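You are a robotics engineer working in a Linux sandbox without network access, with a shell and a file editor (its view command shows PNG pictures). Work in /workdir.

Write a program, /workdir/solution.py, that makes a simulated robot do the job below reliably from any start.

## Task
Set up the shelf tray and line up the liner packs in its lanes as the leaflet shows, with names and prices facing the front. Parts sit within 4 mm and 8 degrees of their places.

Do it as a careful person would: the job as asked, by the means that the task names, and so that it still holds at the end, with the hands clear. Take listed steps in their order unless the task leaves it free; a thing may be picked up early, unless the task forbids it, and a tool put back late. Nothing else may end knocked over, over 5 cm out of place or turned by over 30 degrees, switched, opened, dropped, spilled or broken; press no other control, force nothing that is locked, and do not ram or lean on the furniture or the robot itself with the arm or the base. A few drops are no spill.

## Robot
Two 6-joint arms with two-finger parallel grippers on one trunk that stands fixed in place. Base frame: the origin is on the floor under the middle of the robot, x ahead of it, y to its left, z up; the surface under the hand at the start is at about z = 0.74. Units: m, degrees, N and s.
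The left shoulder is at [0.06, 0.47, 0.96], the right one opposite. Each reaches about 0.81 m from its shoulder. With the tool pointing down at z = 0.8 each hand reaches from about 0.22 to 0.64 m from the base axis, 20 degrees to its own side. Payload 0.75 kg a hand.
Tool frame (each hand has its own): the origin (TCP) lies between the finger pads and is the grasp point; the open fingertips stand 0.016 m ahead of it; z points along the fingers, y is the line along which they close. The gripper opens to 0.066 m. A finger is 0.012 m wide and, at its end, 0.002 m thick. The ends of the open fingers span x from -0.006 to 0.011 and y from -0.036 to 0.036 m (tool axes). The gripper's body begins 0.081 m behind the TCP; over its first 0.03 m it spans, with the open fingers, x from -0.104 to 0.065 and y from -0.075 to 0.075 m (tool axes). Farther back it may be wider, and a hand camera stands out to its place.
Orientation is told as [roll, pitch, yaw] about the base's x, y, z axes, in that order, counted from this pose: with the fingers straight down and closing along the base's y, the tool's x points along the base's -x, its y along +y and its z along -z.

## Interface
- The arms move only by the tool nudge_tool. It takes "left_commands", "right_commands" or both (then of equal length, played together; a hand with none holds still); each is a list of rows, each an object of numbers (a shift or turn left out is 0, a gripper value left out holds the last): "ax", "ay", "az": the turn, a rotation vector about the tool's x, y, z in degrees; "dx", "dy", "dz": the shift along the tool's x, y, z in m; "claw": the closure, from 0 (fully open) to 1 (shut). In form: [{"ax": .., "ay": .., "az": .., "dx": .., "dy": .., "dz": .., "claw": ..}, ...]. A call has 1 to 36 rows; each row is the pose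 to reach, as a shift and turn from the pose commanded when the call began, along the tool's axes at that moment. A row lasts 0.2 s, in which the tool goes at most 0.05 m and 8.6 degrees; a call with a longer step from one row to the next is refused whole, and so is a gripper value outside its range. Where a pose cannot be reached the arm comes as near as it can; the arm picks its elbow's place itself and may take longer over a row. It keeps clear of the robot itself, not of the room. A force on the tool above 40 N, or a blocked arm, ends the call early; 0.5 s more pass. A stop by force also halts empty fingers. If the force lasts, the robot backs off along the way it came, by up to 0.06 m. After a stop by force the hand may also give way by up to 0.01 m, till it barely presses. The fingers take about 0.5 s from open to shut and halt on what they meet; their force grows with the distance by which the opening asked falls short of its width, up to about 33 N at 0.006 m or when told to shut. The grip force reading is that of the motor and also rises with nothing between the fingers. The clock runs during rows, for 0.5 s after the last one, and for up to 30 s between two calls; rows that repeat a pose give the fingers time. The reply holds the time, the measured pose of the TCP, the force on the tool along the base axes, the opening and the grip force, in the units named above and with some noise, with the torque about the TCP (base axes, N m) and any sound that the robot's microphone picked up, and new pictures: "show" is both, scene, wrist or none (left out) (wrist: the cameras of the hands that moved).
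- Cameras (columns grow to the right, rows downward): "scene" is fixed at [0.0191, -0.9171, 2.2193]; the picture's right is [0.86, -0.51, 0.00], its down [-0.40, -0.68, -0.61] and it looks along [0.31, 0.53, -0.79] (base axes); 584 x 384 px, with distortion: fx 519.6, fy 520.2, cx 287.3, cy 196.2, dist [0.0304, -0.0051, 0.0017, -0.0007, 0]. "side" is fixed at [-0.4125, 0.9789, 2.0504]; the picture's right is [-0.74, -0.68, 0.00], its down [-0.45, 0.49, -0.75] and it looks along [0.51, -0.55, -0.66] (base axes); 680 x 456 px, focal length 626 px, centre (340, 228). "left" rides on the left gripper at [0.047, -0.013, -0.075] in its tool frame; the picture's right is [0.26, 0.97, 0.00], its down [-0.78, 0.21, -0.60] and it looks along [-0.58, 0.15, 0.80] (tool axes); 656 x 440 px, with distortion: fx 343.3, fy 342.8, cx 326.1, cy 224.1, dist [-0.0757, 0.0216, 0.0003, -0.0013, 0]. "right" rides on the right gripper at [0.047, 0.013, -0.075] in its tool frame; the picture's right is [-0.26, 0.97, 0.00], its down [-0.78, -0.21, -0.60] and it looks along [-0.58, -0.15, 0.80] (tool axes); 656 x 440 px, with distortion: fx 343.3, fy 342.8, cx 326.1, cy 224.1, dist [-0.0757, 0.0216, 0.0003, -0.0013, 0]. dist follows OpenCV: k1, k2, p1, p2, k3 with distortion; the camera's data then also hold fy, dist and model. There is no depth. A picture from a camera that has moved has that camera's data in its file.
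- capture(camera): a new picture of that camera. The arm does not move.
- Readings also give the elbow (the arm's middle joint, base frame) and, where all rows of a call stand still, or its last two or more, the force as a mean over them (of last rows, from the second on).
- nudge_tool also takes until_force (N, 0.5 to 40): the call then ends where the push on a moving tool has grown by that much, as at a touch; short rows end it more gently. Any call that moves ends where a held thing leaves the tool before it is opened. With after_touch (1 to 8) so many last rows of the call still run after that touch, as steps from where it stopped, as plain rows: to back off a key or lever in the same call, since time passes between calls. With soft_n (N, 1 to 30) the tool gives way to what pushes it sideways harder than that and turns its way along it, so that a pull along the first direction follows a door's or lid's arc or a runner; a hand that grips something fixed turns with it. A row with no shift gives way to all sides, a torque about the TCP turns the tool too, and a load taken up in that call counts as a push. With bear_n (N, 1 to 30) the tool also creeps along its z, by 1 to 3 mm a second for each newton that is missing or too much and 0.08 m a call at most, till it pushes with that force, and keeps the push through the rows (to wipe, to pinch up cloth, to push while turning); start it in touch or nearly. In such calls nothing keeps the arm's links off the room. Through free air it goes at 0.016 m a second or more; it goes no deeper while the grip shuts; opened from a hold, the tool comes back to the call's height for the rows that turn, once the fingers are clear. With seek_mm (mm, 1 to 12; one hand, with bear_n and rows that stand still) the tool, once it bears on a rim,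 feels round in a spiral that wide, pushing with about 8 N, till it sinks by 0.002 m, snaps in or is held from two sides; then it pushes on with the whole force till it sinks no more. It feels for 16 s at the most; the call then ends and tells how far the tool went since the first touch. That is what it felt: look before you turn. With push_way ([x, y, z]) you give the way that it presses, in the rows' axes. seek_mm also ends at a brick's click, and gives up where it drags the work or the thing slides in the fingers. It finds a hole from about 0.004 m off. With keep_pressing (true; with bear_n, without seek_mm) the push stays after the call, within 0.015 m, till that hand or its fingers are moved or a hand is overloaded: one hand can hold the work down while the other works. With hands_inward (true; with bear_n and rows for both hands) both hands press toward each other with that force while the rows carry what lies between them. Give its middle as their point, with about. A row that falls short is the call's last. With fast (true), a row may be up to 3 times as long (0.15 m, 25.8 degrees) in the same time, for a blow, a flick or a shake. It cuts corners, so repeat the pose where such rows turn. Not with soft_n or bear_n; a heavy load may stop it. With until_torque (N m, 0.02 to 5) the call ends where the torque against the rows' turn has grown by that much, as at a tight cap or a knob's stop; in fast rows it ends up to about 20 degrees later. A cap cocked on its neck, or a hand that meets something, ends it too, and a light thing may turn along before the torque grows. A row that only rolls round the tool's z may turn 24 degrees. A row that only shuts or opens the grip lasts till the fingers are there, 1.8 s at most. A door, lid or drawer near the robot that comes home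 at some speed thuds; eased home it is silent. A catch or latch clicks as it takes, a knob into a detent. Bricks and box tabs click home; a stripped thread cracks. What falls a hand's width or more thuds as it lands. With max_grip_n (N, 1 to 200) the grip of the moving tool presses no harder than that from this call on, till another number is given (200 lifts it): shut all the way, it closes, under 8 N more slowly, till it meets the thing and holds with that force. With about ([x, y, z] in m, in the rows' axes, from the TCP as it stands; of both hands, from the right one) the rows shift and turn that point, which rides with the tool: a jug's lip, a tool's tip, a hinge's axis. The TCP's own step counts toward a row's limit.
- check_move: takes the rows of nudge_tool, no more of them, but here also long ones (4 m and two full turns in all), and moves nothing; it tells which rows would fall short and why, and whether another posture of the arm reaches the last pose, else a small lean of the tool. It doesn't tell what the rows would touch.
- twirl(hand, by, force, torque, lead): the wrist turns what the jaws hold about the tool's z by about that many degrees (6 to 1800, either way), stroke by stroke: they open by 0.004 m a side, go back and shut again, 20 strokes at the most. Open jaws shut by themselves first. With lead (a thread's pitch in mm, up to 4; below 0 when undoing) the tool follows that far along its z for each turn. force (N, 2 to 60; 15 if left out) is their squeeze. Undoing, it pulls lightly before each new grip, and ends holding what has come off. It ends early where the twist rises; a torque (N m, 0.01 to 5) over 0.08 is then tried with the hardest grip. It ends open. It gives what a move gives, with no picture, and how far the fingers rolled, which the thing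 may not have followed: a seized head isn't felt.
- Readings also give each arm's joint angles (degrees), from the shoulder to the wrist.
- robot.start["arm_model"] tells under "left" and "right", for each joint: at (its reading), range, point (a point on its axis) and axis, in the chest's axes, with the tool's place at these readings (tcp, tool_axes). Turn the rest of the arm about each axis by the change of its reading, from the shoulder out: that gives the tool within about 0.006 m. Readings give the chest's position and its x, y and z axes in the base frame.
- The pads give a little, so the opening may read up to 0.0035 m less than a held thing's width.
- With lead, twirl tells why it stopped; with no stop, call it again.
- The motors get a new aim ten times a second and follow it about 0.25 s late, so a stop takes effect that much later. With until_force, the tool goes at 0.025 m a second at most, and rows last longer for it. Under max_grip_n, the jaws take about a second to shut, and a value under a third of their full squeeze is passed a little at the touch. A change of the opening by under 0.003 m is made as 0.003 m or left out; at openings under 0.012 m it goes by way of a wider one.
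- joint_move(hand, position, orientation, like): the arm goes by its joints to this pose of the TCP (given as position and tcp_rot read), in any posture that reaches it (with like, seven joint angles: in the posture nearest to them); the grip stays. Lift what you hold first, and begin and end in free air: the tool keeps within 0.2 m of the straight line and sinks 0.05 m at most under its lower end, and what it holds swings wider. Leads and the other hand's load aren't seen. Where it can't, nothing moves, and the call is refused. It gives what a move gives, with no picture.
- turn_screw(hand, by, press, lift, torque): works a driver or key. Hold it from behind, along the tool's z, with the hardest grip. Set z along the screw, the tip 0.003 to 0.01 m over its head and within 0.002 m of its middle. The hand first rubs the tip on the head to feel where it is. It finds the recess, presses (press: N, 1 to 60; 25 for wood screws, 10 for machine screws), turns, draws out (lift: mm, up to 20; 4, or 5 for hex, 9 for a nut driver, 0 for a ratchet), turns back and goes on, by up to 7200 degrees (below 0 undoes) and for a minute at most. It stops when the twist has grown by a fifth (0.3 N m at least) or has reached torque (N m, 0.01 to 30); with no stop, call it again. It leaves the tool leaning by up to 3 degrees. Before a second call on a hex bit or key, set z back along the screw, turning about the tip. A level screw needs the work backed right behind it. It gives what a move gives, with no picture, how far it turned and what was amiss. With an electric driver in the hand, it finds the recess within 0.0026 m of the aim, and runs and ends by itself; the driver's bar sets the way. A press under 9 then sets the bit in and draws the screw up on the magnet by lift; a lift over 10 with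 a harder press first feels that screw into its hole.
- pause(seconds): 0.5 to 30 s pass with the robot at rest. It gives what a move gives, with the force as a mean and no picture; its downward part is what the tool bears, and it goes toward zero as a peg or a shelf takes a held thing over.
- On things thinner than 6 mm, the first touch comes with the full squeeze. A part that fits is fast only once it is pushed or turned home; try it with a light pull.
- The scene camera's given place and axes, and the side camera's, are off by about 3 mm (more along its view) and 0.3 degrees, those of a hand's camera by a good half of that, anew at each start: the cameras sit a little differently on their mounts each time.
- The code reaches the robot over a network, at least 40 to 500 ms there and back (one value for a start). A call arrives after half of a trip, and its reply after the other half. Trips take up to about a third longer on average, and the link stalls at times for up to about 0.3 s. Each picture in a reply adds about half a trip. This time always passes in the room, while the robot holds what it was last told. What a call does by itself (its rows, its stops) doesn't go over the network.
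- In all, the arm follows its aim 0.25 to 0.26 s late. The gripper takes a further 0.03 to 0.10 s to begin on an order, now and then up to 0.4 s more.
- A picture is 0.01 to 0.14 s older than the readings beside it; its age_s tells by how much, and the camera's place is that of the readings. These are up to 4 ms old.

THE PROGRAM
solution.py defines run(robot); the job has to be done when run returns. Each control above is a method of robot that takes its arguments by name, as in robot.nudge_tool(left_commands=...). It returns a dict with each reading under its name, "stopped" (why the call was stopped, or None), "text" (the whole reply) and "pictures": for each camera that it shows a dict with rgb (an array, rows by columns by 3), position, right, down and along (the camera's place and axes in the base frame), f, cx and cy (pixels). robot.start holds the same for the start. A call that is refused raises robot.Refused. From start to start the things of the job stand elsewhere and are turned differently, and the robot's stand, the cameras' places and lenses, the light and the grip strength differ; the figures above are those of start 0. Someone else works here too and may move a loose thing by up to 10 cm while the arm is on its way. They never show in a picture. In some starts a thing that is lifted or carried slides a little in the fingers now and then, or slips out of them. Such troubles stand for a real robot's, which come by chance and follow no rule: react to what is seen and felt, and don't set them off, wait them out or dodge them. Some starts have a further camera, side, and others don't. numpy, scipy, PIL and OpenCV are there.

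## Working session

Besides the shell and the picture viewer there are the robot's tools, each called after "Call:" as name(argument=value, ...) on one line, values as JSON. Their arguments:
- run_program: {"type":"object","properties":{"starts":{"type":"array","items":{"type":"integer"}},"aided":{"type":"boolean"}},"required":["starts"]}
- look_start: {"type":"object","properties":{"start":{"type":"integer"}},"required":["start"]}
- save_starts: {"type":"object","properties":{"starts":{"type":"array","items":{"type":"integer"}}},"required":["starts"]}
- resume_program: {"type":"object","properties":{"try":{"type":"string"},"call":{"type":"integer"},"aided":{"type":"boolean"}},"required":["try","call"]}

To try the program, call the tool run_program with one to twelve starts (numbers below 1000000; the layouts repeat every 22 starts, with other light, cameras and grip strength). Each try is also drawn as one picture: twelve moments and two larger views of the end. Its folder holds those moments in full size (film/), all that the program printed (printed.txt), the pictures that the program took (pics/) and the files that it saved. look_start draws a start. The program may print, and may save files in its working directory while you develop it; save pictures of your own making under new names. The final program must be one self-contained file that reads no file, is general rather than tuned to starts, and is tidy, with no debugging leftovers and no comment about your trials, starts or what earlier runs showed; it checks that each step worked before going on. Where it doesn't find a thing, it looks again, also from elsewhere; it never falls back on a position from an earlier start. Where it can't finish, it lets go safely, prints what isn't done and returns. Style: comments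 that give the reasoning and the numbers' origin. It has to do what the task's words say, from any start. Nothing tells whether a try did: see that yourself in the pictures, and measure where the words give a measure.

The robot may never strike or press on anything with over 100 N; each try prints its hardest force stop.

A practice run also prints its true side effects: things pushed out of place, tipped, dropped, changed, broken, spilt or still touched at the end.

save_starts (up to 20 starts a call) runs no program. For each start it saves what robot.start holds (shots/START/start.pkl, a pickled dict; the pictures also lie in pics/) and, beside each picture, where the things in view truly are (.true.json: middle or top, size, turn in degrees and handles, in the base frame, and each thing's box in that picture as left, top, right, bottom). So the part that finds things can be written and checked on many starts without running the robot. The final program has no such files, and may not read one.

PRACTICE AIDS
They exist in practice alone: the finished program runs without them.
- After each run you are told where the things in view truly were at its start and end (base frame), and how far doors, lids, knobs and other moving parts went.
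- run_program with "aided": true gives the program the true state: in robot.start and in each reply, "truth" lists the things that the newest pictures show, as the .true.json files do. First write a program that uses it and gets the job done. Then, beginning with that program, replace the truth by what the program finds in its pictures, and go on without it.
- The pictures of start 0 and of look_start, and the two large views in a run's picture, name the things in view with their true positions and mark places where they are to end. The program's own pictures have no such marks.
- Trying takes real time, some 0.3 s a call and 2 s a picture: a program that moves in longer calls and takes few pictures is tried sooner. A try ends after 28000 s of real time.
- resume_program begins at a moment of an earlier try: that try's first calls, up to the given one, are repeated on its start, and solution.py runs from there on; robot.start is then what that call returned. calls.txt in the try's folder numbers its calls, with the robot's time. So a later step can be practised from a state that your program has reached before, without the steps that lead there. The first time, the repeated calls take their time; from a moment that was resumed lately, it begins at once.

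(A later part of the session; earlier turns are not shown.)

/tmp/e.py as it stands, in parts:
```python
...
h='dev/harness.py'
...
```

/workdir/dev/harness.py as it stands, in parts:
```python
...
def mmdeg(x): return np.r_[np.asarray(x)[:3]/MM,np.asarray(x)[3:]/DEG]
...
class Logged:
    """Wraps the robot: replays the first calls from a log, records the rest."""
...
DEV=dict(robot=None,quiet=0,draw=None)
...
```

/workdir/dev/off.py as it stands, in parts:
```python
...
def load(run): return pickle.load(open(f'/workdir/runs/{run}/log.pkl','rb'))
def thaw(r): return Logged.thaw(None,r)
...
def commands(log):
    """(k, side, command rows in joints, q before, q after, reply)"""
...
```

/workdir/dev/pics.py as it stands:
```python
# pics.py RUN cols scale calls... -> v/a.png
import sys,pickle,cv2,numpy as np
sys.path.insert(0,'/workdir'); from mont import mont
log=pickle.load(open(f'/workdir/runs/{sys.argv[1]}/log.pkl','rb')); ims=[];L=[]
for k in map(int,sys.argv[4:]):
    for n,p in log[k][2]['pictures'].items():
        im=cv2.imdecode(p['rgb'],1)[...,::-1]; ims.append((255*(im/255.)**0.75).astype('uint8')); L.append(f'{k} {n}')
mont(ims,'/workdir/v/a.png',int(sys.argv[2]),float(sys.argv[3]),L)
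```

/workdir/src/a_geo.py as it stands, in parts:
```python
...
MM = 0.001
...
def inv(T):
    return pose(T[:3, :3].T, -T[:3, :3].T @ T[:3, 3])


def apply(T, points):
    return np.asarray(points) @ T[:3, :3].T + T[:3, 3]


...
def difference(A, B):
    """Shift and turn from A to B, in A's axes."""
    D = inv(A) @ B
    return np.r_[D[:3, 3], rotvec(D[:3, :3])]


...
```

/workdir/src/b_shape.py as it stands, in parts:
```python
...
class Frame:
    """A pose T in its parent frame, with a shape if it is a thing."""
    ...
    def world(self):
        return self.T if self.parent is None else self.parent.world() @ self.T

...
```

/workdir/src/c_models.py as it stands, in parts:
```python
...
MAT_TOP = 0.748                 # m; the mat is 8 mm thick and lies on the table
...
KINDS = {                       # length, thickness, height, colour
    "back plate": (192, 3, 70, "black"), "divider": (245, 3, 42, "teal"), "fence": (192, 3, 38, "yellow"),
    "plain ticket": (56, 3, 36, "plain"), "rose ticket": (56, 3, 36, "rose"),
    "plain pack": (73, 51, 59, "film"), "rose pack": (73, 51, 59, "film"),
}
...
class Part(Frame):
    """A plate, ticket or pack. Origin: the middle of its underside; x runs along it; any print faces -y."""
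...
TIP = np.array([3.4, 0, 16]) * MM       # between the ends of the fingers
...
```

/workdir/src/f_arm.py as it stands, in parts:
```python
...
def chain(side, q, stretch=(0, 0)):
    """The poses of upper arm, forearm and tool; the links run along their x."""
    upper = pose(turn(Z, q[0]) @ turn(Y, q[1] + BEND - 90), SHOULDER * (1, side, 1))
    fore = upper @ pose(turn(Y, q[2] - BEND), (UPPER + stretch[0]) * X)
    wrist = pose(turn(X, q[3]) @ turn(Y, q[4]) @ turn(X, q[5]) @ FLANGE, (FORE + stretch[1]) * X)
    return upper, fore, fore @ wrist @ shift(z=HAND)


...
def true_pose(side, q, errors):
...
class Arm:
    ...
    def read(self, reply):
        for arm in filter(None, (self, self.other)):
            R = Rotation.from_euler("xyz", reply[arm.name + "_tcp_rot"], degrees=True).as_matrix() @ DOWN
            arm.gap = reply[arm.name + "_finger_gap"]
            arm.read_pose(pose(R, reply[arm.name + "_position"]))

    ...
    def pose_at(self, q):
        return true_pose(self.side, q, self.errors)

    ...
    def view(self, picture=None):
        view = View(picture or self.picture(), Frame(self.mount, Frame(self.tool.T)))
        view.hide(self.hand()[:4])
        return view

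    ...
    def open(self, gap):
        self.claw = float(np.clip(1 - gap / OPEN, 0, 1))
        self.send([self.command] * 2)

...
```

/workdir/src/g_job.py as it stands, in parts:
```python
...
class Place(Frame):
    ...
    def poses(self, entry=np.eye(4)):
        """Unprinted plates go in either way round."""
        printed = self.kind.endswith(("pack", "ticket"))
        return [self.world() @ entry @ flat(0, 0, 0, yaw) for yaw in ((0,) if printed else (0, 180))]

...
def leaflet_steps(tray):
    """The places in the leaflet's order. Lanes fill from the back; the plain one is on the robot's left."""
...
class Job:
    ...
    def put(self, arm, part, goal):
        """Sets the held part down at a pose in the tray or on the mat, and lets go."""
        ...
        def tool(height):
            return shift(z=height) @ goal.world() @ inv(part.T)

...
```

```bash
cd /workdir && cat > dev/t52.py <<'E'
exec(open('/workdir/dev/off.py').read())
np.set_printoptions(precision=1)
run=sys.argv[1];a,b=int(sys.argv[2]),int(sys.argv[3])
log=load(run); M=pickle.load(open(f'/workdir/runs/{run}/meas.pkl','rb'))
C={k:(s,c,q0,q1,r) for k,s,c,q0,q1,r in commands(log)}
home=M[0]['before']['home']
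for k in range(a,b):
    if k in C:
        s,c,q0,q1,r=C[k]; h='left' if s>0 else 'right'; T=chain(s,q1)[2]
        if T[2,3]<0.8: print(k,h[0],len(c)-1,'tip',apply(T,TIP)/MM,'q3 %.0f'%q1[2],'lag',q1-c[-2],'F',np.array(r[h+'_force']),(r['stopped'] or '')[:20])
    for m in M:
        if m['call']==k and m['part'] is None:
            t=[t for t in log[k][2]['truth'] if 'tray' in t['name']]
            print('    see',k,m['ok'],mmdeg(difference(home,m['tray']))[[0,1,5]],[(np.array(x['centre'][:2])*1000,x['yaw']) for x in t])
E
python3 dev/t52.py 022_start5 680 760; python3 dev/t52.py 022_start4 600 680
```

```text
    see 681 True [-122.3    0.     0.5] [(array([428.,  50.]), -90.0)]
    see 684 True [-122.1    0.3    0.5] [(array([428.,  50.]), -90.0)]
    see 686 True [-122.2    0.5    0.4] [(array([428.,  50.]), -90.0)]
    see 688 True [-122.3   -0.1    0.4] [(array([428.,  50.]), -90.0)]
    see 690 True [-122.1    0.4    0.4] [(array([428.,  50.]), -90.0)]
    see 696 True [-122.3   -2.4    0.6] [(array([428.,  50.]), -90.0)]
697 l 9 tip [273.6  41.8 774.8] q3 89 lag [ 0.5  0.3 -0.1 -0.2  0.1  0.6] F [ 1.6 -3.6  0.2] 
698 l 5 tip [270.3  42.5 773.4] q3 89 lag [ 0.2  1.3  0.1 -0.  -0.1  0.2] F [ 0.8 -1.6  0. ] 
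699 l 7 tip [269.3  41.2 754.7] q3 90 lag [-0.   0.2  0.1 -0.1  0.1  0.1] F [ 3.3 -5.6 -1.8] 
700 l 8 tip [280.8  39.1 755.2] q3 87 lag [-1.9 -0.2  1.4 -1.4  0.5 -1.4] F [-16.4  10.1   5.3] 
701 l 9 tip [314.8  41.4 756.2] q3 83 lag [-1.8 -0.3  1.3 -1.9  0.3 -0.7] F [-10.1  -1.3   5.7] 
702 l 8 tip [338.9  40.3 756.2] q3 80 lag [-2.1 -0.3  0.8 -2.  -0.  -0.4] F [-12.7  -2.2   6.3] 
    see 703 False [-62.   -8.1  -0.7] [(array([488.,  46.]), -91.0)]
    see 705 True [-61.3  -3.   -1. ] [(array([489.,  46.]), -91.0)]
706 l 7 tip [355.2  40.5 756.4] q3 77 lag [-2.3 -0.7  1.1 -1.7  0.4 -0.5] F [-23.6  15.5   5.1] 
707 l 7 tip [375.9  38.2 756.6] q3 72 lag [-2.3 -0.6  0.6 -1.6  0.6 -0.3] F [ -5.9 -12.3   9.7] 
    see 708 True [-24.9  -3.4  -0.3] [(array([525.,  46.]), -90.0)]
709 l 6 tip [389.1  39.1 756.4] q3 70 lag [-2.6 -1.   1.1 -1.7  0.3 -0.5] F [ -7.5 -13.9  13.2] 
    see 710 True [-12.2  -2.7  -0.3] [(array([538.,  47.]), -90.0)]
711 l 6 tip [392.4  38.8 756.6] q3 69 lag [-3.1 -1.5  1.5 -1.4  0.3 -0.9] F [ 12.7 -17.2   1.2] stopped in row 3 (le
712 l 2 tip [391.6  38.3 759.4] q3 69 lag [-0.   1.2  0.4 -0.2  0.3  0.1] F [ 5.8 -7.  -7.1] 
713 l 5 tip [388.2  32.9 771.1] q3 70 lag [ 0.1  1.6 -0.2 -0.2  0.2  0. ] F [ 10.4 -14.3  -2.3] 
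    see 715 True [-8.5 -2.8 -0.3] [(array([542.,  47.]), -90.0)]
    see 721 True [-9.1 -3.4 -0.2] [(array([542.,  47.]), -90.0)]
722 l 9 tip [383.2  43.8 772.7] q3 71 lag [ 0.2  0.4  0.1 -0.2  0.1  0.2] F [-2.1 -0.2  0. ] 
723 l 5 tip [383.7  43.6 773.1] q3 71 lag [-0.2  2.6  0.5  0.1 -0.2 -0.1] F [ 5.2 -6.7 -1.1] 
724 l 7 tip [383.   44.  755.1] q3 71 lag [-0.2  0.1  0.1 -0.1  0.4 -0. ] F [-8.6 11.4 -1.2] 
725 l 6 tip [391.2  45.5 754.9] q3 69 lag [-0.7 -0.1  1.4 -0.3 -0.1 -0.3] F [-3.6  0.6  1.3] 
    see 726 True [-8.7 -4.4 -0.4] [(array([542.,  47.]), -90.0)]
727 l 6 tip [391.5  45.2 755.4] q3 69 lag [-1.2 -0.3  1.4 -0.8  0.2 -0.1] F [-6.5 -0.4  4.9] 
    see 728 False [-8.4 -4.9 -0.4] [(array([542.,  47.]), -90.0)]
    see 730 True [-7.9 -3.1 -0.3] [(array([542.,  47.]), -90.0)]
731 l 5 tip [392.6  43.5 755.5] q3 68 lag [-1.7 -0.4  1.3 -0.8  0.6 -0.6] F [ 6.6 -9.2  0.1] stopped in row 4 (le
732 l 2 tip [392.9  42.9 756.3] q3 67 lag [-0.   1.6  0.3  0.1  0.1 -0.1] F [-2.1  2.5 -7.4] 
733 l 5 tip [390.2  38.3 769.3] q3 68 lag [ 0.1  1.3 -0.1  0.   0.3 -0.1] F [-8.7 12.3 -1.4] 
    see 735 True [-7.5 -3.3 -0.2] [(array([543.,  46.]), -90.0)]
    see 741 True [-8.1 -4.4 -0.1] [(array([543.,  46.]), -90.0)]
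742 l 9 tip [385.5  44.1 773.5] q3 70 lag [ 0.2  0.   0.6  0.  -0.3  0.2] F [-9.1 12.5 -1.6] 
743 l 5 tip [385.8  43.6 771.5] q3 70 lag [ 0.   0.5  0.8  0.  -0.3  0.1] F [-5.3  8.1 -1.3] 
744 l 5 tip [386.6  44.  771.8] q3 70 lag [ 0.1  2.7  0.1 -0.  -0.2  0.2] F [-3.1  3.  -2.3] 
745 l 5 tip [387.4  42.7 772.8] q3 70 lag [ 0.4  2.7  0.3  0.  -0.2  0.4] F [  9.6 -11.9  -1.6] 
746 l 5 tip [385.8  42.8 772.8] q3 70 lag [ 0.2  2.6  0.1 -0.1 -0.5  0.4] F [-1.1 -0.1 -1.4] 
747 l 7 tip [384.8  43.5 752.6] q3 70 lag [ 0.   0.4  0.2 -0.1  0.1  0.2] F [  8.6 -13.1  -3.1] 
748 l 6 tip [391.1  44.9 753. ] q3 69 lag [-0.6  0.2  1.1 -0.5 -0.1 -0.2] F [-5.9  3.5 -1.9] 
    see 749 True [-7.9 -4.5 -0.2] [(array([543.,  46.]), -90.0)]
750 l 5 tip [391.3  45.5 752.8] q3 68 lag [-1.2  0.5  0.6 -0.6  0.6 -0.5] F [-5.9 -1.1 -1.5] 
    see 751 True [-7.9 -4.4 -0.2] [(array([543.,  46.]), -90.0)]
752 l 6 tip [391.2  47.3 750.3] q3 68 lag [-1.6  0.6  1.2 -1.   0.2 -0.6] F [-2.9 -9.7 -1. ] 
    see 753 True [-7.9 -4.  -0. ] [(array([543.,  46.]), -90.0)]
754 l 6 tip [391.7  48.1 751.2] q3 68 lag [-2.1  1.7  1.4 -1.2  0.1 -1. ] F [-10.5  -4.4  -0.6] 
    see 755 True [-7.6 -4.4 -0.1] [(array([543.,  46.]), -90.0)]
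756 l 2 tip [391.4  48.1 750.1] q3 68 lag [ 0.   1.6  0.7 -0.1 -0.4  0.1] F [ 10.2 -15.3  -1. ] 
757 l 5 tip [385.3  47.1 748.4] q3 69 lag [ 0.   2.7  0.2  0.1 -0.2 -0.1] F [ 12.4 -16.2  -0.9] 
    see 759 True [-7.7 -4.4 -0.1] [(array([543.,  46.]), -90.0)]
    see 601 True [-120.2    0.    -0.1] [(array([429.,  50.]), -90.0)]
    see 603 True [-120.5   -0.8   -0.3] [(array([429.,  50.]), -90.0)]
    see 605 True [-120.7   -1.    -0.3] [(array([429.,  50.]), -90.0)]
    see 610 True [-121.5   -2.3   -0.1] [(array([429.,  50.]), -90.0)]
611 l 9 tip [277.6  50.3 773.6] q3 88 lag [ 0.1  0.3 -0.2 -0.1  0.  -0.2] F [  4.9 -11.7  -2. ] 
612 l 5 tip [277.6  51.  772.8] q3 88 lag [-0.1  2.5 -0.1  0.1 -0.3 -0.3] F [ 5.2 -9.8 -2.6] 
613 l 7 tip [276.4  50.6 752.4] q3 88 lag [-0.1  0.4 -0.3 -0.1  0.1 -0. ] F [ 3.5 -9.4 -1.6] 
614 l 8 tip [286.5  46.4 750. ] q3 85 lag [-1.9  0.6  1.1 -1.5  0.3 -0.9] F [-15.7   5.3  -2.6] 
615 l 9 tip [321.2  51.1 752.2] q3 81 lag [-1.7  0.7  0.8 -1.7  0.6 -0.1] F [ -4.2 -12.   -1.8] 
616 l 8 tip [342.   52.6 752. ] q3 78 lag [-2.   0.7  1.  -1.5  0.4 -0.1] F [-6.4 -9.3 -0.7] 
    see 617 True [-60.9  -2.9  -0.4] [(array([489.,  50.]), -91.0)]
618 l 7 tip [359.7  53.9 755. ] q3 75 lag [-2.   0.5  1.2 -1.2  0.4  0.1] F [-11.5   0.4  -1. ] 
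619 l 7 tip [375.7  53.2 756.1] q3 72 lag [-2.1  0.1  1.5 -1.1  0.3 -0.1] F [-15.2   4.8   1.3] 
    see 620 True [-29.4  -2.9  -0.3] [(array([521.,  50.]), -90.0)]
621 l 7 tip [395.4  54.3 756.3] q3 68 lag [-2.1 -0.2  1.5 -1.3  0.2  0.2] F [-16.6   6.5   0.8] 
    see 622 True [-9.8 -1.7 -0.4] [(array([541.,  51.]), -90.0)]
623 l 5 tip [400.1  53.3 756.3] q3 67 lag [-2.3 -0.3  1.3 -1.1  0.6 -0.1] F [-23.   12.2   5.3] 
    see 624 True [-4.9 -1.9 -0.1] [(array([546.,  51.]), -90.0)]
625 l 5 tip [402.4  52.7 756.5] q3 66 lag [-2.4 -0.4  1.1 -1.3  1.  -0.2] F [-19.7   5.6   7. ] 
    see 626 True [-2.7 -2.2  0. ] [(array([548.,  50.]), -90.0)]
627 l 5 tip [402.6  52.7 756.4] q3 66 lag [-2.7 -0.7  0.  -1.3  1.3 -0.4] F [-13.5  -4.2  10.8] 
    see 628 True [-2.4 -2.2  0. ] [(array([548.,  50.]), -90.0)]
629 l 5 tip [402.8  52.6 756.2] q3 67 lag [-2.8 -0.9  0.1 -1.4  1.3 -0.5] F [ -8.  -12.8  13.7] 
    see 630 True [-2.1 -2.2  0. ] [(array([548.,  50.]), -90.0)]
631 l 2 tip [402.7  52.8 756.3] q3 67 lag [ 0.   1.5  0.5 -0.  -0.1 -0.1] F [ 5.8 -7.6 -2.3] 
632 l 5 tip [396.4  53.8 757.3] q3 68 lag [ 0.1  2.4  0.5 -0.  -0.1  0. ] F [-4.2  4.7 -1.2] 
    see 634 True [-2.3 -2.1  0. ] [(array([548.,  50.]), -90.0)]
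    see 639 False [-2.3 -2.1  0. ] [(array([548.,  50.]), -90.0)]
    see 641 True [-2.2 -0.3 -0.1] [(array([548.,  50.]), -90.0)]
642 l 9 tip [394.6  53.9 771.2] q3 67 lag [ 0.1  0.6 -0.1  0.   0.1 -0.2] F [-6.5  8.2 -1.8] 
643 l 5 tip [394.8  53.4 771.4] q3 67 lag [-0.1  2.9 -0.  -0.  -0.2 -0.3] F [ 2.2 -2.8 -2.8] 
644 l 5 tip [395.4  52.6 772.8] q3 67 lag [-0.1  2.8  0.5  0.1 -0.2 -0.2] F [  9.4 -11.7  -2.2] 
645 l 5 tip [393.9  53.3 773. ] q3 67 lag [-0.1  2.7  0.1  0.  -0.1 -0.1] F [-5.5  7.2 -3.2] 
646 l 7 tip [392.8  53.4 752.3] q3 68 lag [-0.1  0.3  0.3 -0.  -0.1 -0.4] F [-7.7 10.9 -1.1] 
647 l 5 tip [394.9  51.3 754.2] q3 67 lag [-0.1  1.5  0.9 -0.1 -0.2 -0.4] F [ 3.1 -4.4 -2.3] 
648 l 5 tip [393.3  53.3 753. ] q3 68 lag [-0.1  1.5  0.1  0.   0.1 -0.2] F [-9.3 11.9 -1.3] 
649 l 6 tip [401.3  53.2 754.4] q3 65 lag [-0.3  0.2  1.1 -0.2  0.1 -0.3] F [ 0.6  0.2 -0.9] 
    see 650 True [-2.4  0.2  0. ] [(array([548.,  50.]), -90.0)]
651 l 5 tip [401.5  52.4 754.5] q3 65 lag [-0.5 -0.   1.3 -0.1  0.2 -0.6] F [-10.6  13.    1.4] 
    see 652 True [-2.4 -0.1 -0. ] [(array([548.,  50.]), -90.0)]
653 l 5 tip [401.7  51.8 754.6] q3 65 lag [-0.6 -0.2  1.5 -0.1  0.2 -0.3] F [-4.3  2.6  1.9] 
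    see 654 True [-2.2 -0.2 -0.1] [(array([548.,  50.]), -90.0)]
655 l 2 tip [401.6  51.8 754.6] q3 65 lag [-0.1  1.6  0.5  0.1 -0.1 -0.1] F [  7.6 -10.8  -1.1] 
656 l 5 tip [396.2  51.2 754. ] q3 66 lag [ 0.   2.7  0.2  0.1 -0.3 -0.1] F [ 10.7 -15.8  -2.6] 
    see 658 True [-2.3 -0.  -0.1] [(array([548.,  50.]), -90.0)]
    see 663 False [-2.3 -0.  -0.1] [(array([548.,  50.]), -90.0)]
    see 665 True [-2.1  0.1 -0. ] [(array([548.,  50.]), -90.0)]
666 l 9 tip [394.3  54.3 775.3] q3 68 lag [ 0.1 -0.   0.4  0.1  0.  -0.1] F [-10.   12.8  -1.4] 
667 l 5 tip [394.1  53.8 774. ] q3 67 lag [-0.1  0.3  0.9  0.   0.2 -0.1] F [-5.9  7.2 -1.4] 
668 l 7 tip [393.4  53.2 751.9] q3 68 lag [-0.1  0.4  0.1 -0.  -0.  -0.3] F [-1.7  2.5 -1.8] 
669 l 6 tip [400.1  53.4 752.2] q3 65 lag [-0.4  0.3  1.2 -0.2 -0.  -0.4] F [-9.7 10.6 -2.3] 
    see 670 True [-2.2  0.5  0.1] [(array([548.,  50.]), -90.0)]
671 l 5 tip [400.4  53.6 752.9] q3 65 lag [-0.4  0.2  1.4 -0.1 -0.2 -0.5] F [-10.2  12.6  -0.8] 
    see 672 True [-1.9  0.5  0. ] [(array([548.,  50.]), -90.0)]
673 l 5 tip [401.8  52.  754.5] q3 64 lag [-0.4  0.2  1.1 -0.3  0.  -0.2] F [-12.   13.8  -0.1] 
    see 674 True [-1.7 -0.  -0.1] [(array([548.,  50.]), -90.0)]
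675 l 2 tip [402.1  51.7 754.9] q3 64 lag [-0.1  1.6  0.4  0.2 -0.  -0.2] F [-1.9  1.4 -0.8] 
676 l 5 tip [396.7  51.1 753.6] q3 66 lag [ 0.1  2.9  0.  -0.1 -0.1 -0. ] F [ 5.5 -8.2 -3.5] 
    see 678 True [-1.9  0.3 -0. ] [(array([548.,  50.]), -90.0)]
```

```bash
cd /workdir && cat >> dev/off.py <<'E'
def meas(run): return pickle.load(open(f'/workdir/runs/{run}/meas.pkl','rb'))
def rebuild(log,m):
    """(job, arm, view, part) just before a logged measurement"""
    r=Logged.__new__(Logged); r.robot=None; r.log=log[:m['call']+1]; r.old=[]; r.Refused=Exception; r.start=r.last=thaw(log[0][2]); DEV['robot']=r; DEV['quiet']=10**6
    job=Job(r); d=m['before']
    for a,s in zip(job.arms,d['arms']): a.__dict__.update(s); a.tool.T=a.pose_at(a.q)
    job.tray.T,job.home=d['tray'],d['home']; job.mat.put(d['mat'])
    for kind,T,tag,standing in d['parts']:
        p=Part(kind,T,standing); p.parent=job.tray if tag=='tray' else None if tag is None else job.arms[tag].tool; job.parts.append(p)
        if tag in (0,1): job.arms[tag].held=p
    for p,k in zip(job.places,d['places']): p.part=None if k is None else job.parts[k]
    arm=job.arms[m['arm']]; k=max(k for k in range(m['call']+1) if log[k][0]=='capture' and log[k][1]['camera']==arm.name)
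    job.truth=log[k][2]['truth']
    return job,arm,arm.view(thaw(log[k][2])['pictures'][arm.name]),None if m['part'] is None else job.parts[m['part']]
def true_of(job,part):
    c=apply(part.world(),part.height/2*Z); T=[t for t in job.truth if part.kind.split()[-1] in t['name']]
    return min(T,key=lambda t:np.linalg.norm(t['centre']-c)) if T else None
def true_tray(job): return next((t for t in job.truth if 'tray' in t['name']),None)
E
cat > dev/t53.py <<'E'
exec(open('/workdir/dev/off.py').read())
np.set_printoptions(precision=1)
rows=[]
for run in sys.argv[1:]:
    log=load(run);M=meas(run)
    for i,m in enumerate(M):
        if m['part'] is None or not m['ok'] or m['by']!='check': continue
        kind,T,tag,_=m['before']['parts'][m['part']]
        if tag!='tray' or 'pack' not in kind or not (M[i-1]['ok'] and M[i-1]['part'] is None): continue
        tr=log[m['call']][2]['truth']; tray=next((t for t in tr if 'tray' in t['name']),None)
        if not tray: continue
        c=apply(m['T'],.0295*Z); t=min([t for t in tr if 'pack' in t['name']],key=lambda t:np.linalg.norm(t['centre']-c))
        e=(c-m['tray'][:3,3]-(np.array(t['centre'])-tray['centre']))[:2]/MM
        a=m['before']['arms'][m['arm']]; s=1-2*m['arm']; eye=(true_pose(s,a['q'],a['errors'])@a['mount'])[:3,3]
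        sight=apply(m['T'],.06*Z)-eye; rel=apply(inv(m['tray']),c)/MM
        rows.append([int(run.split('start')[1]),m['call'],m['arm'],'rose' in kind,*rel[:2],*(sight[:2]/-sight[2]),-sight[2]/MM,*e,(m['tray'][2,3]-MAT_TOP)/MM,(m['T'][2,3]-m['tray'][2,3])/MM-5.5])
R=np.array(rows,float); pickle.dump(R,open('/tmp/R.pkl','wb'))
for r in R[::3]: print(r)
for a in(0,1):
  for ro in(0,1):
    k=(R[:,2]==a)&(R[:,3]==ro)
    if k.any(): print('arm',a,'rose',ro,k.sum(),'mean',R[k,9:11].mean(0),'sd',R[k,9:11].std(0),'slope',R[k,6:8].mean(0))
np.set_printoptions(precision=2)
for j in(0,1):
    A=np.c_[np.ones(len(R)),R[:,6+j],R[:,3]];x=np.linalg.lstsq(A,R[:,9+j],rcond=None)[0];print('axis',j,'const,slope,rose',x,'resid',(R[:,9+j]-A@x).std())
for s in np.unique(R[:,0]): k=R[:,0]==s;print(s,R[k,9:11].mean(0),R[k,9:11].std(0))
E
python3 dev/t53.py 022_start{1,2,3,4,5,6}
```

```text
[  1.  313.    0.    0.   87.2  43.4   0.4   0.1 226.6   0.6  -0.6   0.3  -0. ]
[  1.  373.    0.    0.   37.2  43.2   0.3   0.1 227.5   0.6  -1.2  -0.    0.2]
[  2.  291.    0.    0.   86.2  44.1   0.4   0.1 226.6   0.9  -0.4  -0.3   0.4]
[  2.  353.    0.    0.   36.6  44.6   0.3   0.1 225.9   0.2  -0.2  -0.5   0.6]
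[  2.  424.    0.    0.  -86.8  44.5  -0.1   0.1 227.3  -1.2  -1.1  -0.4   1.2]
[  2.  482.    1.    1.   96.1 -45.4   0.4  -0.1 228.1   1.2  -2.   -0.5   0.3]
[  2.  554.    0.    1.  -34.2 -40.7   0.   -0.2 303.9  -0.   -1.9  -0.4   0.2]
[  2.  614.    1.    1.  -80.  -43.9   0.2   0.  213.6   0.1  -1.3  -0.4   0.2]
[  2.  625.    0.    0.  -21.6  44.   -0.1   0.  227.3  -0.9  -1.1  -0.2   0.7]
[  2.  631.    0.    1.   37.6 -44.    0.3  -0.1 226.8   0.8  -1.8  -0.2   0.1]
[  2.  748.    0.    0.   95.3  42.8   0.6  -0.2 213.1   1.4  -0.5  -0.1   0.2]
[  2.  754.    0.    0.  -81.7  44.7  -0.    0.1 226.8   0.3  -1.2   0.1   0.5]
[  2.  760.    0.    1.  -22.1 -43.    0.4  -0.2 287.7   1.7  -1.9  -0.   -0.1]
[  3.  320.    0.    0.   95.9  44.    0.4   0.1 226.4   0.8  -1.    0.2  -0.2]
[  3.  383.    0.    0.  -33.6  43.3   0.1   0.  228.5   0.4  -0.9   0.    0.2]
[  3.  465.    0.    0.  -81.4  44.6  -0.1   0.  227.   -0.4  -0.5   0.1   0.4]
[  3.  533.    0.    1.   26.6 -44.6   0.2  -0.2 304.8   0.7  -1.7   0.3  -0.3]
[  3.  592.    1.    1.  -21.3 -43.6   0.1  -0.  227.7  -0.3  -1.7   0.3  -0.3]
[  3.  679.    1.    1.  -81.2 -44.5   0.2   0.  212.3  -0.2  -1.6   0.   -0. ]
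[  3.  690.    0.    0.  -22.6  43.8   0.1   0.1 227.    0.3  -1.3   0.6  -0.7]
[  3.  697.    0.    1.   37.2 -45.2   0.2  -0.2 303.1   0.2  -2.3   0.6  -0.6]
[  3.  851.    0.    0.   96.1  44.    0.7  -0.  213.    1.3  -0.6   0.4  -0.4]
[  3.  857.    0.    0.  -81.8  44.4  -0.    0.1 225.3  -0.7  -0.2   0.4  -0.1]
[  3.  863.    0.    1.  -20.8 -43.8   0.3  -0.4 211.8   1.   -1.7   0.3  -0.5]
[  4.  293.    0.    0.   96.8  44.4   0.2  -0.  303.2   1.9  -0.8  -0.7   0.6]
[  4.  355.    0.    0.  -33.8  44.2  -0.1  -0.3 210.3   0.3  -0.8  -0.6   0.7]
[  4.  412.    0.    0.  -80.5  43.8  -0.    0.1 229.1   0.5  -2.1  -0.3   0.7]
[  4.  498.    1.    1.   37.5 -44.5   0.2   0.  224.4   1.2  -1.7  -0.    0. ]
[  4.  565.    0.    1.  -88.8 -43.    0.1  -0.4 213.7   0.   -1.8  -0.1  -0.7]
[  4.  592.    0.    0.   36.6  44.6   0.3   0.1 226.7   0.6  -1.5  -0.    0. ]
[  4.  599.    0.    1.   97.1 -44.8   0.4  -0.2 227.6   1.   -1.9  -0.3   0.2]
[  4.  605.    0.    1.  -80.9 -43.6  -0.   -0.  304.   -0.1  -1.3  -0.1   0.2]
[  4.  796.    0.    0.  -23.2  42.4   0.1   0.  225.6  -0.3  -1.7  -0.2   0.6]
[  5.  300.    0.    0.   84.5  46.5   0.2   0.  228.2   1.   -0.7  -0.4   0.5]
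[  5.  364.    0.    0.   37.3  44.8   0.    0.1 227.    0.8  -0.8  -0.4   0.3]
[  5.  452.    0.    0.  -86.3  44.6  -0.1   0.1 227.3   0.2  -1.2  -0.2   1.1]
[  5.  546.    0.    1.   26.5 -44.4   0.2  -0.1 226.    0.9  -2.2   0.    0. ]
[  5.  611.    0.    1.  -21.3 -43.3   0.1  -0.1 226.6   0.   -1.5   0.2  -0.5]
[  5.  675.    0.    0.   95.3  43.5   0.2   0.  227.7   0.8  -0.6   0.4  -0.3]
[  5.  681.    0.    0.  -80.5  45.7  -0.    0.1 227.9   0.1  -1.1   0.3  -0.1]
[  5.  688.    0.    1.  -21.4 -43.2   0.1  -0.1 304.4  -0.   -1.3   0.2  -0.2]
[  6.  349.    0.    0.   96.8  44.    0.2   0.  226.7   1.8   0.    0.1  -0.1]
arm 0 rose 0 70 mean [ 0.4 -1. ] sd [0.7 0.5] slope [0.1 0. ]
arm 0 rose 1 44 mean [ 0.4 -1.8] sd [0.6 0.4] slope [ 0.2 -0.2]
arm 1 rose 1 12 mean [ 0.4 -1.6] sd [0.6 0.3] slope [ 0.2 -0. ]
axis 0 const,slope,rose [ 0.1   1.89 -0.05] resid 0.514595481330617
axis 1 const,slope,rose [-1.02 -0.11 -0.72] resid 0.44974287813399194
1.0 [ 0.78 -0.87] [0.14 0.31]
2.0 [ 0.29 -1.43] [0.74 0.61]
3.0 [ 0.31 -1.31] [0.55 0.6 ]
4.0 [ 0.46 -1.45] [0.66 0.46]
5.0 [ 0.28 -1.37] [0.53 0.49]
6.0 [ 0.96 -0.56] [0.54 0.41]
```

```bash
cd /workdir && cat > dev/t54.py <<'E'
exec(open('/workdir/dev/off.py').read())
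np.set_printoptions(precision=1)
for run in sys.argv[1:]:
    log=load(run);M=meas(run);print(run)
    for i,m in enumerate(M):
        if m['part'] is None: continue
        kind,T,tag,_=m['before']['parts'][m['part']]
        if tag not in(0,1) or 'pack' in kind: continue
        a=m['before']['arms'][tag];T0=true_pose(1-2*tag,a['q'],a['errors'])@T
        P=min([p for pl in leaflet_steps(Frame(m['tray'])) for p in pl.poses()],key=lambda p:np.linalg.norm(difference(p,m['T'])*(1,1,.2,.01,.01,.1)))
        tr=log[m['call']][2]['truth']; tray=next((t for t in tr if 'tray' in t['name']),None)
        c=apply(m['T'],KINDS[kind][2]*MM/2*Z); t=min(tr,key=lambda t:np.linalg.norm(t['centre']-c))
        e=P[:3,:3].T@(c-m['tray'][:3,3]+m['tray'][2,3]*Z-(np.array(t['centre'])-np.r_[tray['centre'][:2],0]))/MM if tray else ''
        print(' ',m['call'],kind,'LR'[tag],'q3 %.0f'%a['q'][2],m['ok'],'before',mmdeg(difference(P,T0)),'after',mmdeg(difference(P,m['T'])),'est-true',e)
E
python3 dev/t54.py 022_start{1,2,6}
```

```text
022_start1
  139 back plate R q3 66 True before [ 1.2  1.  36.  -0.1  0.  -0.1] after [ 1.9  1.3 36.5  0.1 -0.3  0. ] est-true [-0.2 -0.7  1.7]
  144 back plate R q3 68 True before [ 1.1 -0.5  2.2 -0.2 -0.3  0. ] after [ 1.  -0.5  2.1 -0.2  0.1  0. ] est-true [ 0.  -0.4  1.2]
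  167 back plate R q3 54 True before [ 0.2 -0.7 34.4 -0.2  0.   0.1] after [ 0.5 -1.1 36.  -0.2 -0.  -0.1] est-true 
  174 back plate R q3 55 True before [-1.2 -0.6  0.9 -0.2  0.1 -0.1] after [-1.1 -0.5  0.9 -0.1  0.2 -0.1] est-true 
  194 divider R q3 57 True before [ 0.3 -0.2 36.5  0.2 -0.1 -0.2] after [-0.9 -1.5 36.4 -1.5  0.2 -0.2] est-true [ 1.1 -0.9  0. ]
  200 divider R q3 60 True before [ 0.2 -0.2  1.1 -0.1 -0.2 -0.2] after [ 0.  -0.5  1.  -0.5 -0.  -0.2] est-true [ 0.9 -0.4  0.5]
  221 divider L q3 88 True before [-0.8 -0.3 34.9  0.2  0.1 -0.1] after [ 0.2  0.5 34.6  1.1  0.2 -0.1] est-true [0.  0.5 1.2]
  227 divider L q3 90 True before [-0.5 -0.1  0.8 -0.1 -0.   0. ] after [-0.7  0.4  1.   0.5  0.1  0.1] est-true [0.2 0.6 0.9]
  248 divider R q3 56 True before [ 0.1  1.1 36.6  0.2 -0.1 -0.4] after [ 0.4 -0.5 36.8 -1.4 -0.2 -0.3] est-true [-0.8 -1.   1. ]
  254 divider R q3 60 True before [ 1.6  1.5  6.   0.3 -0.4  0.4] after [ 2.2  1.2  5.7 -0.  -1.8  0.4] est-true [-0.5 -1.9 -0.1]
  259 divider R q3 59 True before [ 0.3 -1.  -0.2 -0.1 -0.1  0.1] after [ 0.1 -1.  -0.  -0.6 -0.  -0. ] est-true [ 0.1 -0.9  0.2]
  279 divider R q3 76 True before [ 2.5  0.  36.4  0.1 -0.1  0.2] after [ 3.  -1.1 37.  -1.5 -0.3  0.3] est-true [ 0.9 -1.2  1. ]
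  286 divider R q3 79 True before [ 0.8  0.1  0.9  0.  -0.1  0.1] after [ 0.9 -0.4  1.  -0.7 -0.2  0. ] est-true [ 0.8 -0.7  1. ]
022_start2
  143 back plate R q3 48 True before [-0.6 -0.1 38.4 -0.1 -0.   0.2] after [ 0.8  0.7 40.7  0.1 -0.5  0.4] est-true 
  150 back plate R q3 49 True before [ 1.4 -2.3  2.5  0.3 -0.5 -0.6] after [ 1.3 -1.5  1.9  0.7  0.3 -0.3] est-true 
  174 divider R q3 55 True before [ 0.2  0.1 33.3 -0.2  0.  -0. ] after [-0.9 -1.4 33.1 -1.7  0.3 -0. ] est-true [ 0.2 -0.7 -0.1]
  181 divider R q3 58 True before [-0.4  0.4  0.6  0.1  0.2 -0.1] after [-0.2 -0.6  0.4 -1.   0.3 -0.1] est-true [-0.2 -0.1 -0.6]
  202 divider L q3 87 True before [ 1.6 -0.3 37.4 -0.1 -0.2  0.1] after [ 1.1  0.6 37.5  1.  -0.2  0.2] est-true [-0.5  0.7 -0.1]
  209 divider L q3 89 True before [0.5 0.2 0.8 0.1 0.1 0. ] after [0.5 0.7 0.6 1.  0.  0.1] est-true [-0.1  0.8  0. ]
  230 divider R q3 55 True before [ 0.9  0.8 35.6  0.1 -0.1 -0.2] after [ 0.8 -0.6 35.6 -1.3  0.3 -0.3] est-true [-0.1 -1.1 -0.3]
  237 divider R q3 59 True before [ 1.1 -0.4  1.4 -0.  -0.1 -0.1] after [ 0.9 -0.8  1.  -0.7  0.3 -0.1] est-true [-0.1 -1.5 -1. ]
  257 divider R q3 71 True before [ 0.4 -0.2 36.5 -0.2  0.   0.1] after [ 0.7 -0.8 37.2 -1.  -0.2  0.1] est-true [-0.  -0.8  0.3]
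  260 divider R q3 74 True before [-0.1 -0.1  1.8  0.1 -0.2 -0. ] after [-0.2 -0.2  1.4 -0.3  0.1  0. ] est-true [ 0.2 -1.5  0.4]
  678 fence R q3 58 True before [ 2.7 -0.6 38.8 -5.9 -0.1  0. ] after [ 3.5  0.1 38.8 -5.4 -0.9  0.3] est-true [ 0.3 -1.1 -1. ]
  682 fence R q3 60 True before [ 1.1 -1.3  2.8 -6.2 -0.1 -0.1] after [ 1.3 -1.   3.3 -6.2  0.1 -0.1] est-true [ 0.3 -0.9  0.4]
  702 plain ticket R q3 57 True before [ 2.3 -0.6 31.3 -0.1 -0.1  0.2] after [ 2.4 -1.3 30.5  0.1 -0.2  0.1] est-true [ 0.8  1.  -1.4]
  707 plain ticket R q3 56 True before [ 0.   1.2 -0.4 -0.   0.2 -0.2] after [-0.1  1.1 -0.6  0.   0.1 -0.2] est-true [ 0.4  0.4 -1.4]
  728 rose ticket R q3 64 True before [ 1.   0.2 36.5  0.2 -0.  -0.1] after [ 1.3 -0.7 36.3 -0.3 -0.2 -0.1] est-true [ 1.   0.4 -0.6]
  735 rose ticket R q3 65 False before [ 0.   0.9  2.4  0.   0.1 -0.4] after [ 0.   0.9  2.4  0.   0.1 -0.4] est-true [ 0.8  0.9 -0.5]
022_start6
  98 back plate R q3 54 True before [ 0.2 -0.9 36.8 -0.2 -0.2 -0.1] after [-0.9 -2.2 23.9 -0.7  0.6 -0. ] est-true [ 0.3 -0.7  3.9]
  102 back plate R q3 55 True before [ 1.6 -1.8  5.2 -0.4 -0.1 -0.1] after [ 1.2 -1.9  5.3 -0.4 -0.2 -0. ] est-true [ 0.9 -0.6  4.2]
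  121 back plate L q3 57 True before [ 0.9  0.6 34.6  0.1 -0.1 -0.2] after [ 1.3  0.2 35.3 -0.1 -0.3 -0.1] est-true 
  128 back plate L q3 58 True before [-0.9 -0.5  1.9 -0.2  0.3  0.2] after [-0.2 -0.3  1.7 -0.1 -0.1  0.2] est-true 
  147 divider R q3 57 True before [ 0.1 -1.5 35.2 -0.1 -0.   0. ] after [ 0.1 -2.1 35.7 -1.5 -0.2  0.2] est-true [-0.1 -1.1 -0.4]
  154 divider R q3 60 True before [ 0.1 -0.4  0.4 -0.   0.1 -0.1] after [ 0.2 -0.6  0.3 -0.5 -0.1  0. ] est-true [ 0.2 -0.8 -0.7]
  175 divider L q3 104 True before [ 1.1  0.  34.9 -0.  -0.2 -0. ] after [-0.2  0.7 33.6  0.9  2.3 -0.2] est-true [-0.4  0.7 -0.3]
  180 divider L q3 107 True before [-0.4  0.7  0.8  0.1 -0.  -0. ] after [ 0.1  0.6  0.6  0.3 -0.2 -0.1] est-true [-0.1  0.8 -0.4]
  201 divider R q3 53 True before [-0.1  1.2 36.6  0.1 -0.   0.1] after [-2.2  3.2 29.5 -1.3  2.   0.3] est-true [-0.5  1.6  3.7]
  208 divider R q3 57 True before [-0.2  1.9  6.5  0.2 -0.2 -0.1] after [-0.5  1.6  5.9 -0.3  0.3 -0.1] est-true [0.6 1.7 3.2]
  227 divider R q3 67 True before [-1.2  0.4 35.1 -0.   0.   0.2] after [-0.8 -0.  35.6 -0.7 -0.1  0. ] est-true [-0.9 -1.3  0. ]
  234 divider R q3 69 True before [-0.5 -0.3  4.6  0.  -0.1 -0. ] after [-0.4 -0.9  4.1 -0.5 -2.2  0. ] est-true [-2.2 -1.2 -0.3]
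  238 divider R q3 67 True before [-0.2 -0.2  8.1 -0.2 -0.2  0.1] after [-1.1 -1.3  7.5 -1.3 -0.6  0.2] est-true [-3.4 -2.4 -1.9]
  243 divider R q3 67 True before [-1.   2.9  4.   0.3  0.  -0.5] after [-0.1  3.1  5.1  0.5 -3.7 -1. ] est-true [-3.4 -1.6 -1.1]
  247 divider R q3 62 True before [ 1.3  1.4 36.7  0.2 -0.2  0.1] after [ 3.3  2.4 36.9  1.5  0.7  0.2] est-true [-1.4 -1.7 -0.3]
  253 divider R q3 64 True before [-0.5 -0.1  3.9 -0.2  0.1 -0.1] after [ 0.4 -1.   3.7 -1.5 -1.9 -0.2] est-true [-0.2 -2.  -0.5]
  261 divider R q3 63 True before [ 1.   3.   6.3  0.5 -0.3  0.3] after [-0.4  3.5  6.6  1.5  3.5  0.7] est-true [-0.  -1.6 -0.6]
  265 divider R q3 66 True before [-0.1 -0.1  9.9  0.2 -0.1  0. ] after [ 0.9  0.   5.2 -1.7 -2.1 -0. ] est-true [0.2 0.1 1. ]
  271 divider R q3 51 True before [ 151.7 -123.6   30.2   -1.4   -0.    -0.1] after [ 151.1 -122.6   29.5   -0.1   -0.3   -0.1] est-true 
  277 divider R q3 51 True before [ 152.8 -124.5   -2.8   -1.3   -0.3   -0.1] after [ 153.6 -124.5   -2.3   -1.    -0.7   -0. ] est-true 
  296 divider R q3 68 True before [-0.9  0.5 36.1 -0.1 -0.2 -0.1] after [-0.1 -0.1 36.1 -1.  -0.2 -0.1] est-true [-0.1 -1.4  0.1]
  303 divider R q3 69 True before [ 0.3 -0.9 -0.3 -0.1  0.   0. ] after [ 0.3 -1.  -0.3 -0.3  0.   0. ] est-true [-0.6 -1.4 -0.2]
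```

```bash
cd /workdir && cat > dev/t55.py <<'E'
# slides in the fingers: true centre of the held part against where the grasp put it
exec(open('/workdir/dev/off.py').read())
np.set_printoptions(precision=1)
for run in sys.argv[1:]:
    log=load(run);M=meas(run);print(run,end=': ');last=None
    for i,m in enumerate(M):
        if m['part'] is None: continue
        kind,T,tag,_=m['before']['parts'][m['part']]
        if tag not in(0,1): last=None;continue
        if last==m['part']: continue
        last=m['part']
        a=m['before']['arms'][tag];T0=true_pose(1-2*tag,a['q'],a['errors'])@T
        tr=log[m['call']][2]['truth']; c=apply(T0,KINDS[kind][2]*MM/2*Z); t=min(tr,key=lambda t:np.linalg.norm(t['centre']-c))
        print(f"{m['call']}{kind.split()[-1][:4]} {(t['centre'][2]-c[2])/MM:.0f}/{t['tilt']}",end='  ')
    print()
E
python3 dev/t55.py 022_start{1,2,3,4,5,6}; python3 dev/pics.py 020_start11 4 0.6 281 283 285 287 289 291 313 315 317 324 337 339
```

```text
022_start1: 139plat -1/0  167plat 1/0  194divi -0/0  221divi -2/0  248divi -1/0  279divi -0/0  303pack 0/0  345pack -0/0  386pack -0/0  409pack -1/0  
022_start2: 143plat 0/0  174divi -0/0  202divi 0/0  230divi 0/0  257divi 0/0  278pack 0/0  322pack 2/1  368pack -1/2  410pack -0/1  453pack 2/1  498pack 0/0  541pack 2/1  585pack 1/1  678fenc 1/6  702tick 1/0  728tick 0/0  
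022_start3: 125plat -0/0  151plat -0/0  177divi 0/0  218divi -1/0  246divi 0/0  270divi -1/0  295pack -0/0  333pack 0/0  372pack 1/1  414pack -2/1  437pack 0/0  477pack 1/0  520pack 1/0  562pack 0/1  607pack -0/1  629pack -0/0  766fenc 0/6  788tick -0/0  823tick -0/0  
022_start4: 104plat -3/3  130plat -1/1  161divi -0/0  184divi -1/0  212divi -1/0  236divi -1/0  262pack -1/0  305pack -0/0  342pack -2/1  385pack 1/3  424pack -0/1  472pack 1/0  512pack -1/0  555pack 1/3  692fenc -1/6  726tick -1/0  751tick 1/0  773tick -1/0  
022_start5: 103plat -0/0  126plat 1/0  153divi -4/4  178divi -1/0  206divi -0/0  229divi 1/0  286pack 0/0  330pack -0/0  379pack 0/2  419pack -2/3  441pack 1/0  485pack -0/1  534pack -0/1  579pack -0/0  624pack -5/1  645pack 0/0  
022_start6: 98plat -17/0  121plat -1/0  147divi 1/0  175divi -1/3  201divi -11/2  227divi 1/0  296divi -0/0  321pack -1/0  362pack 1/0  
```

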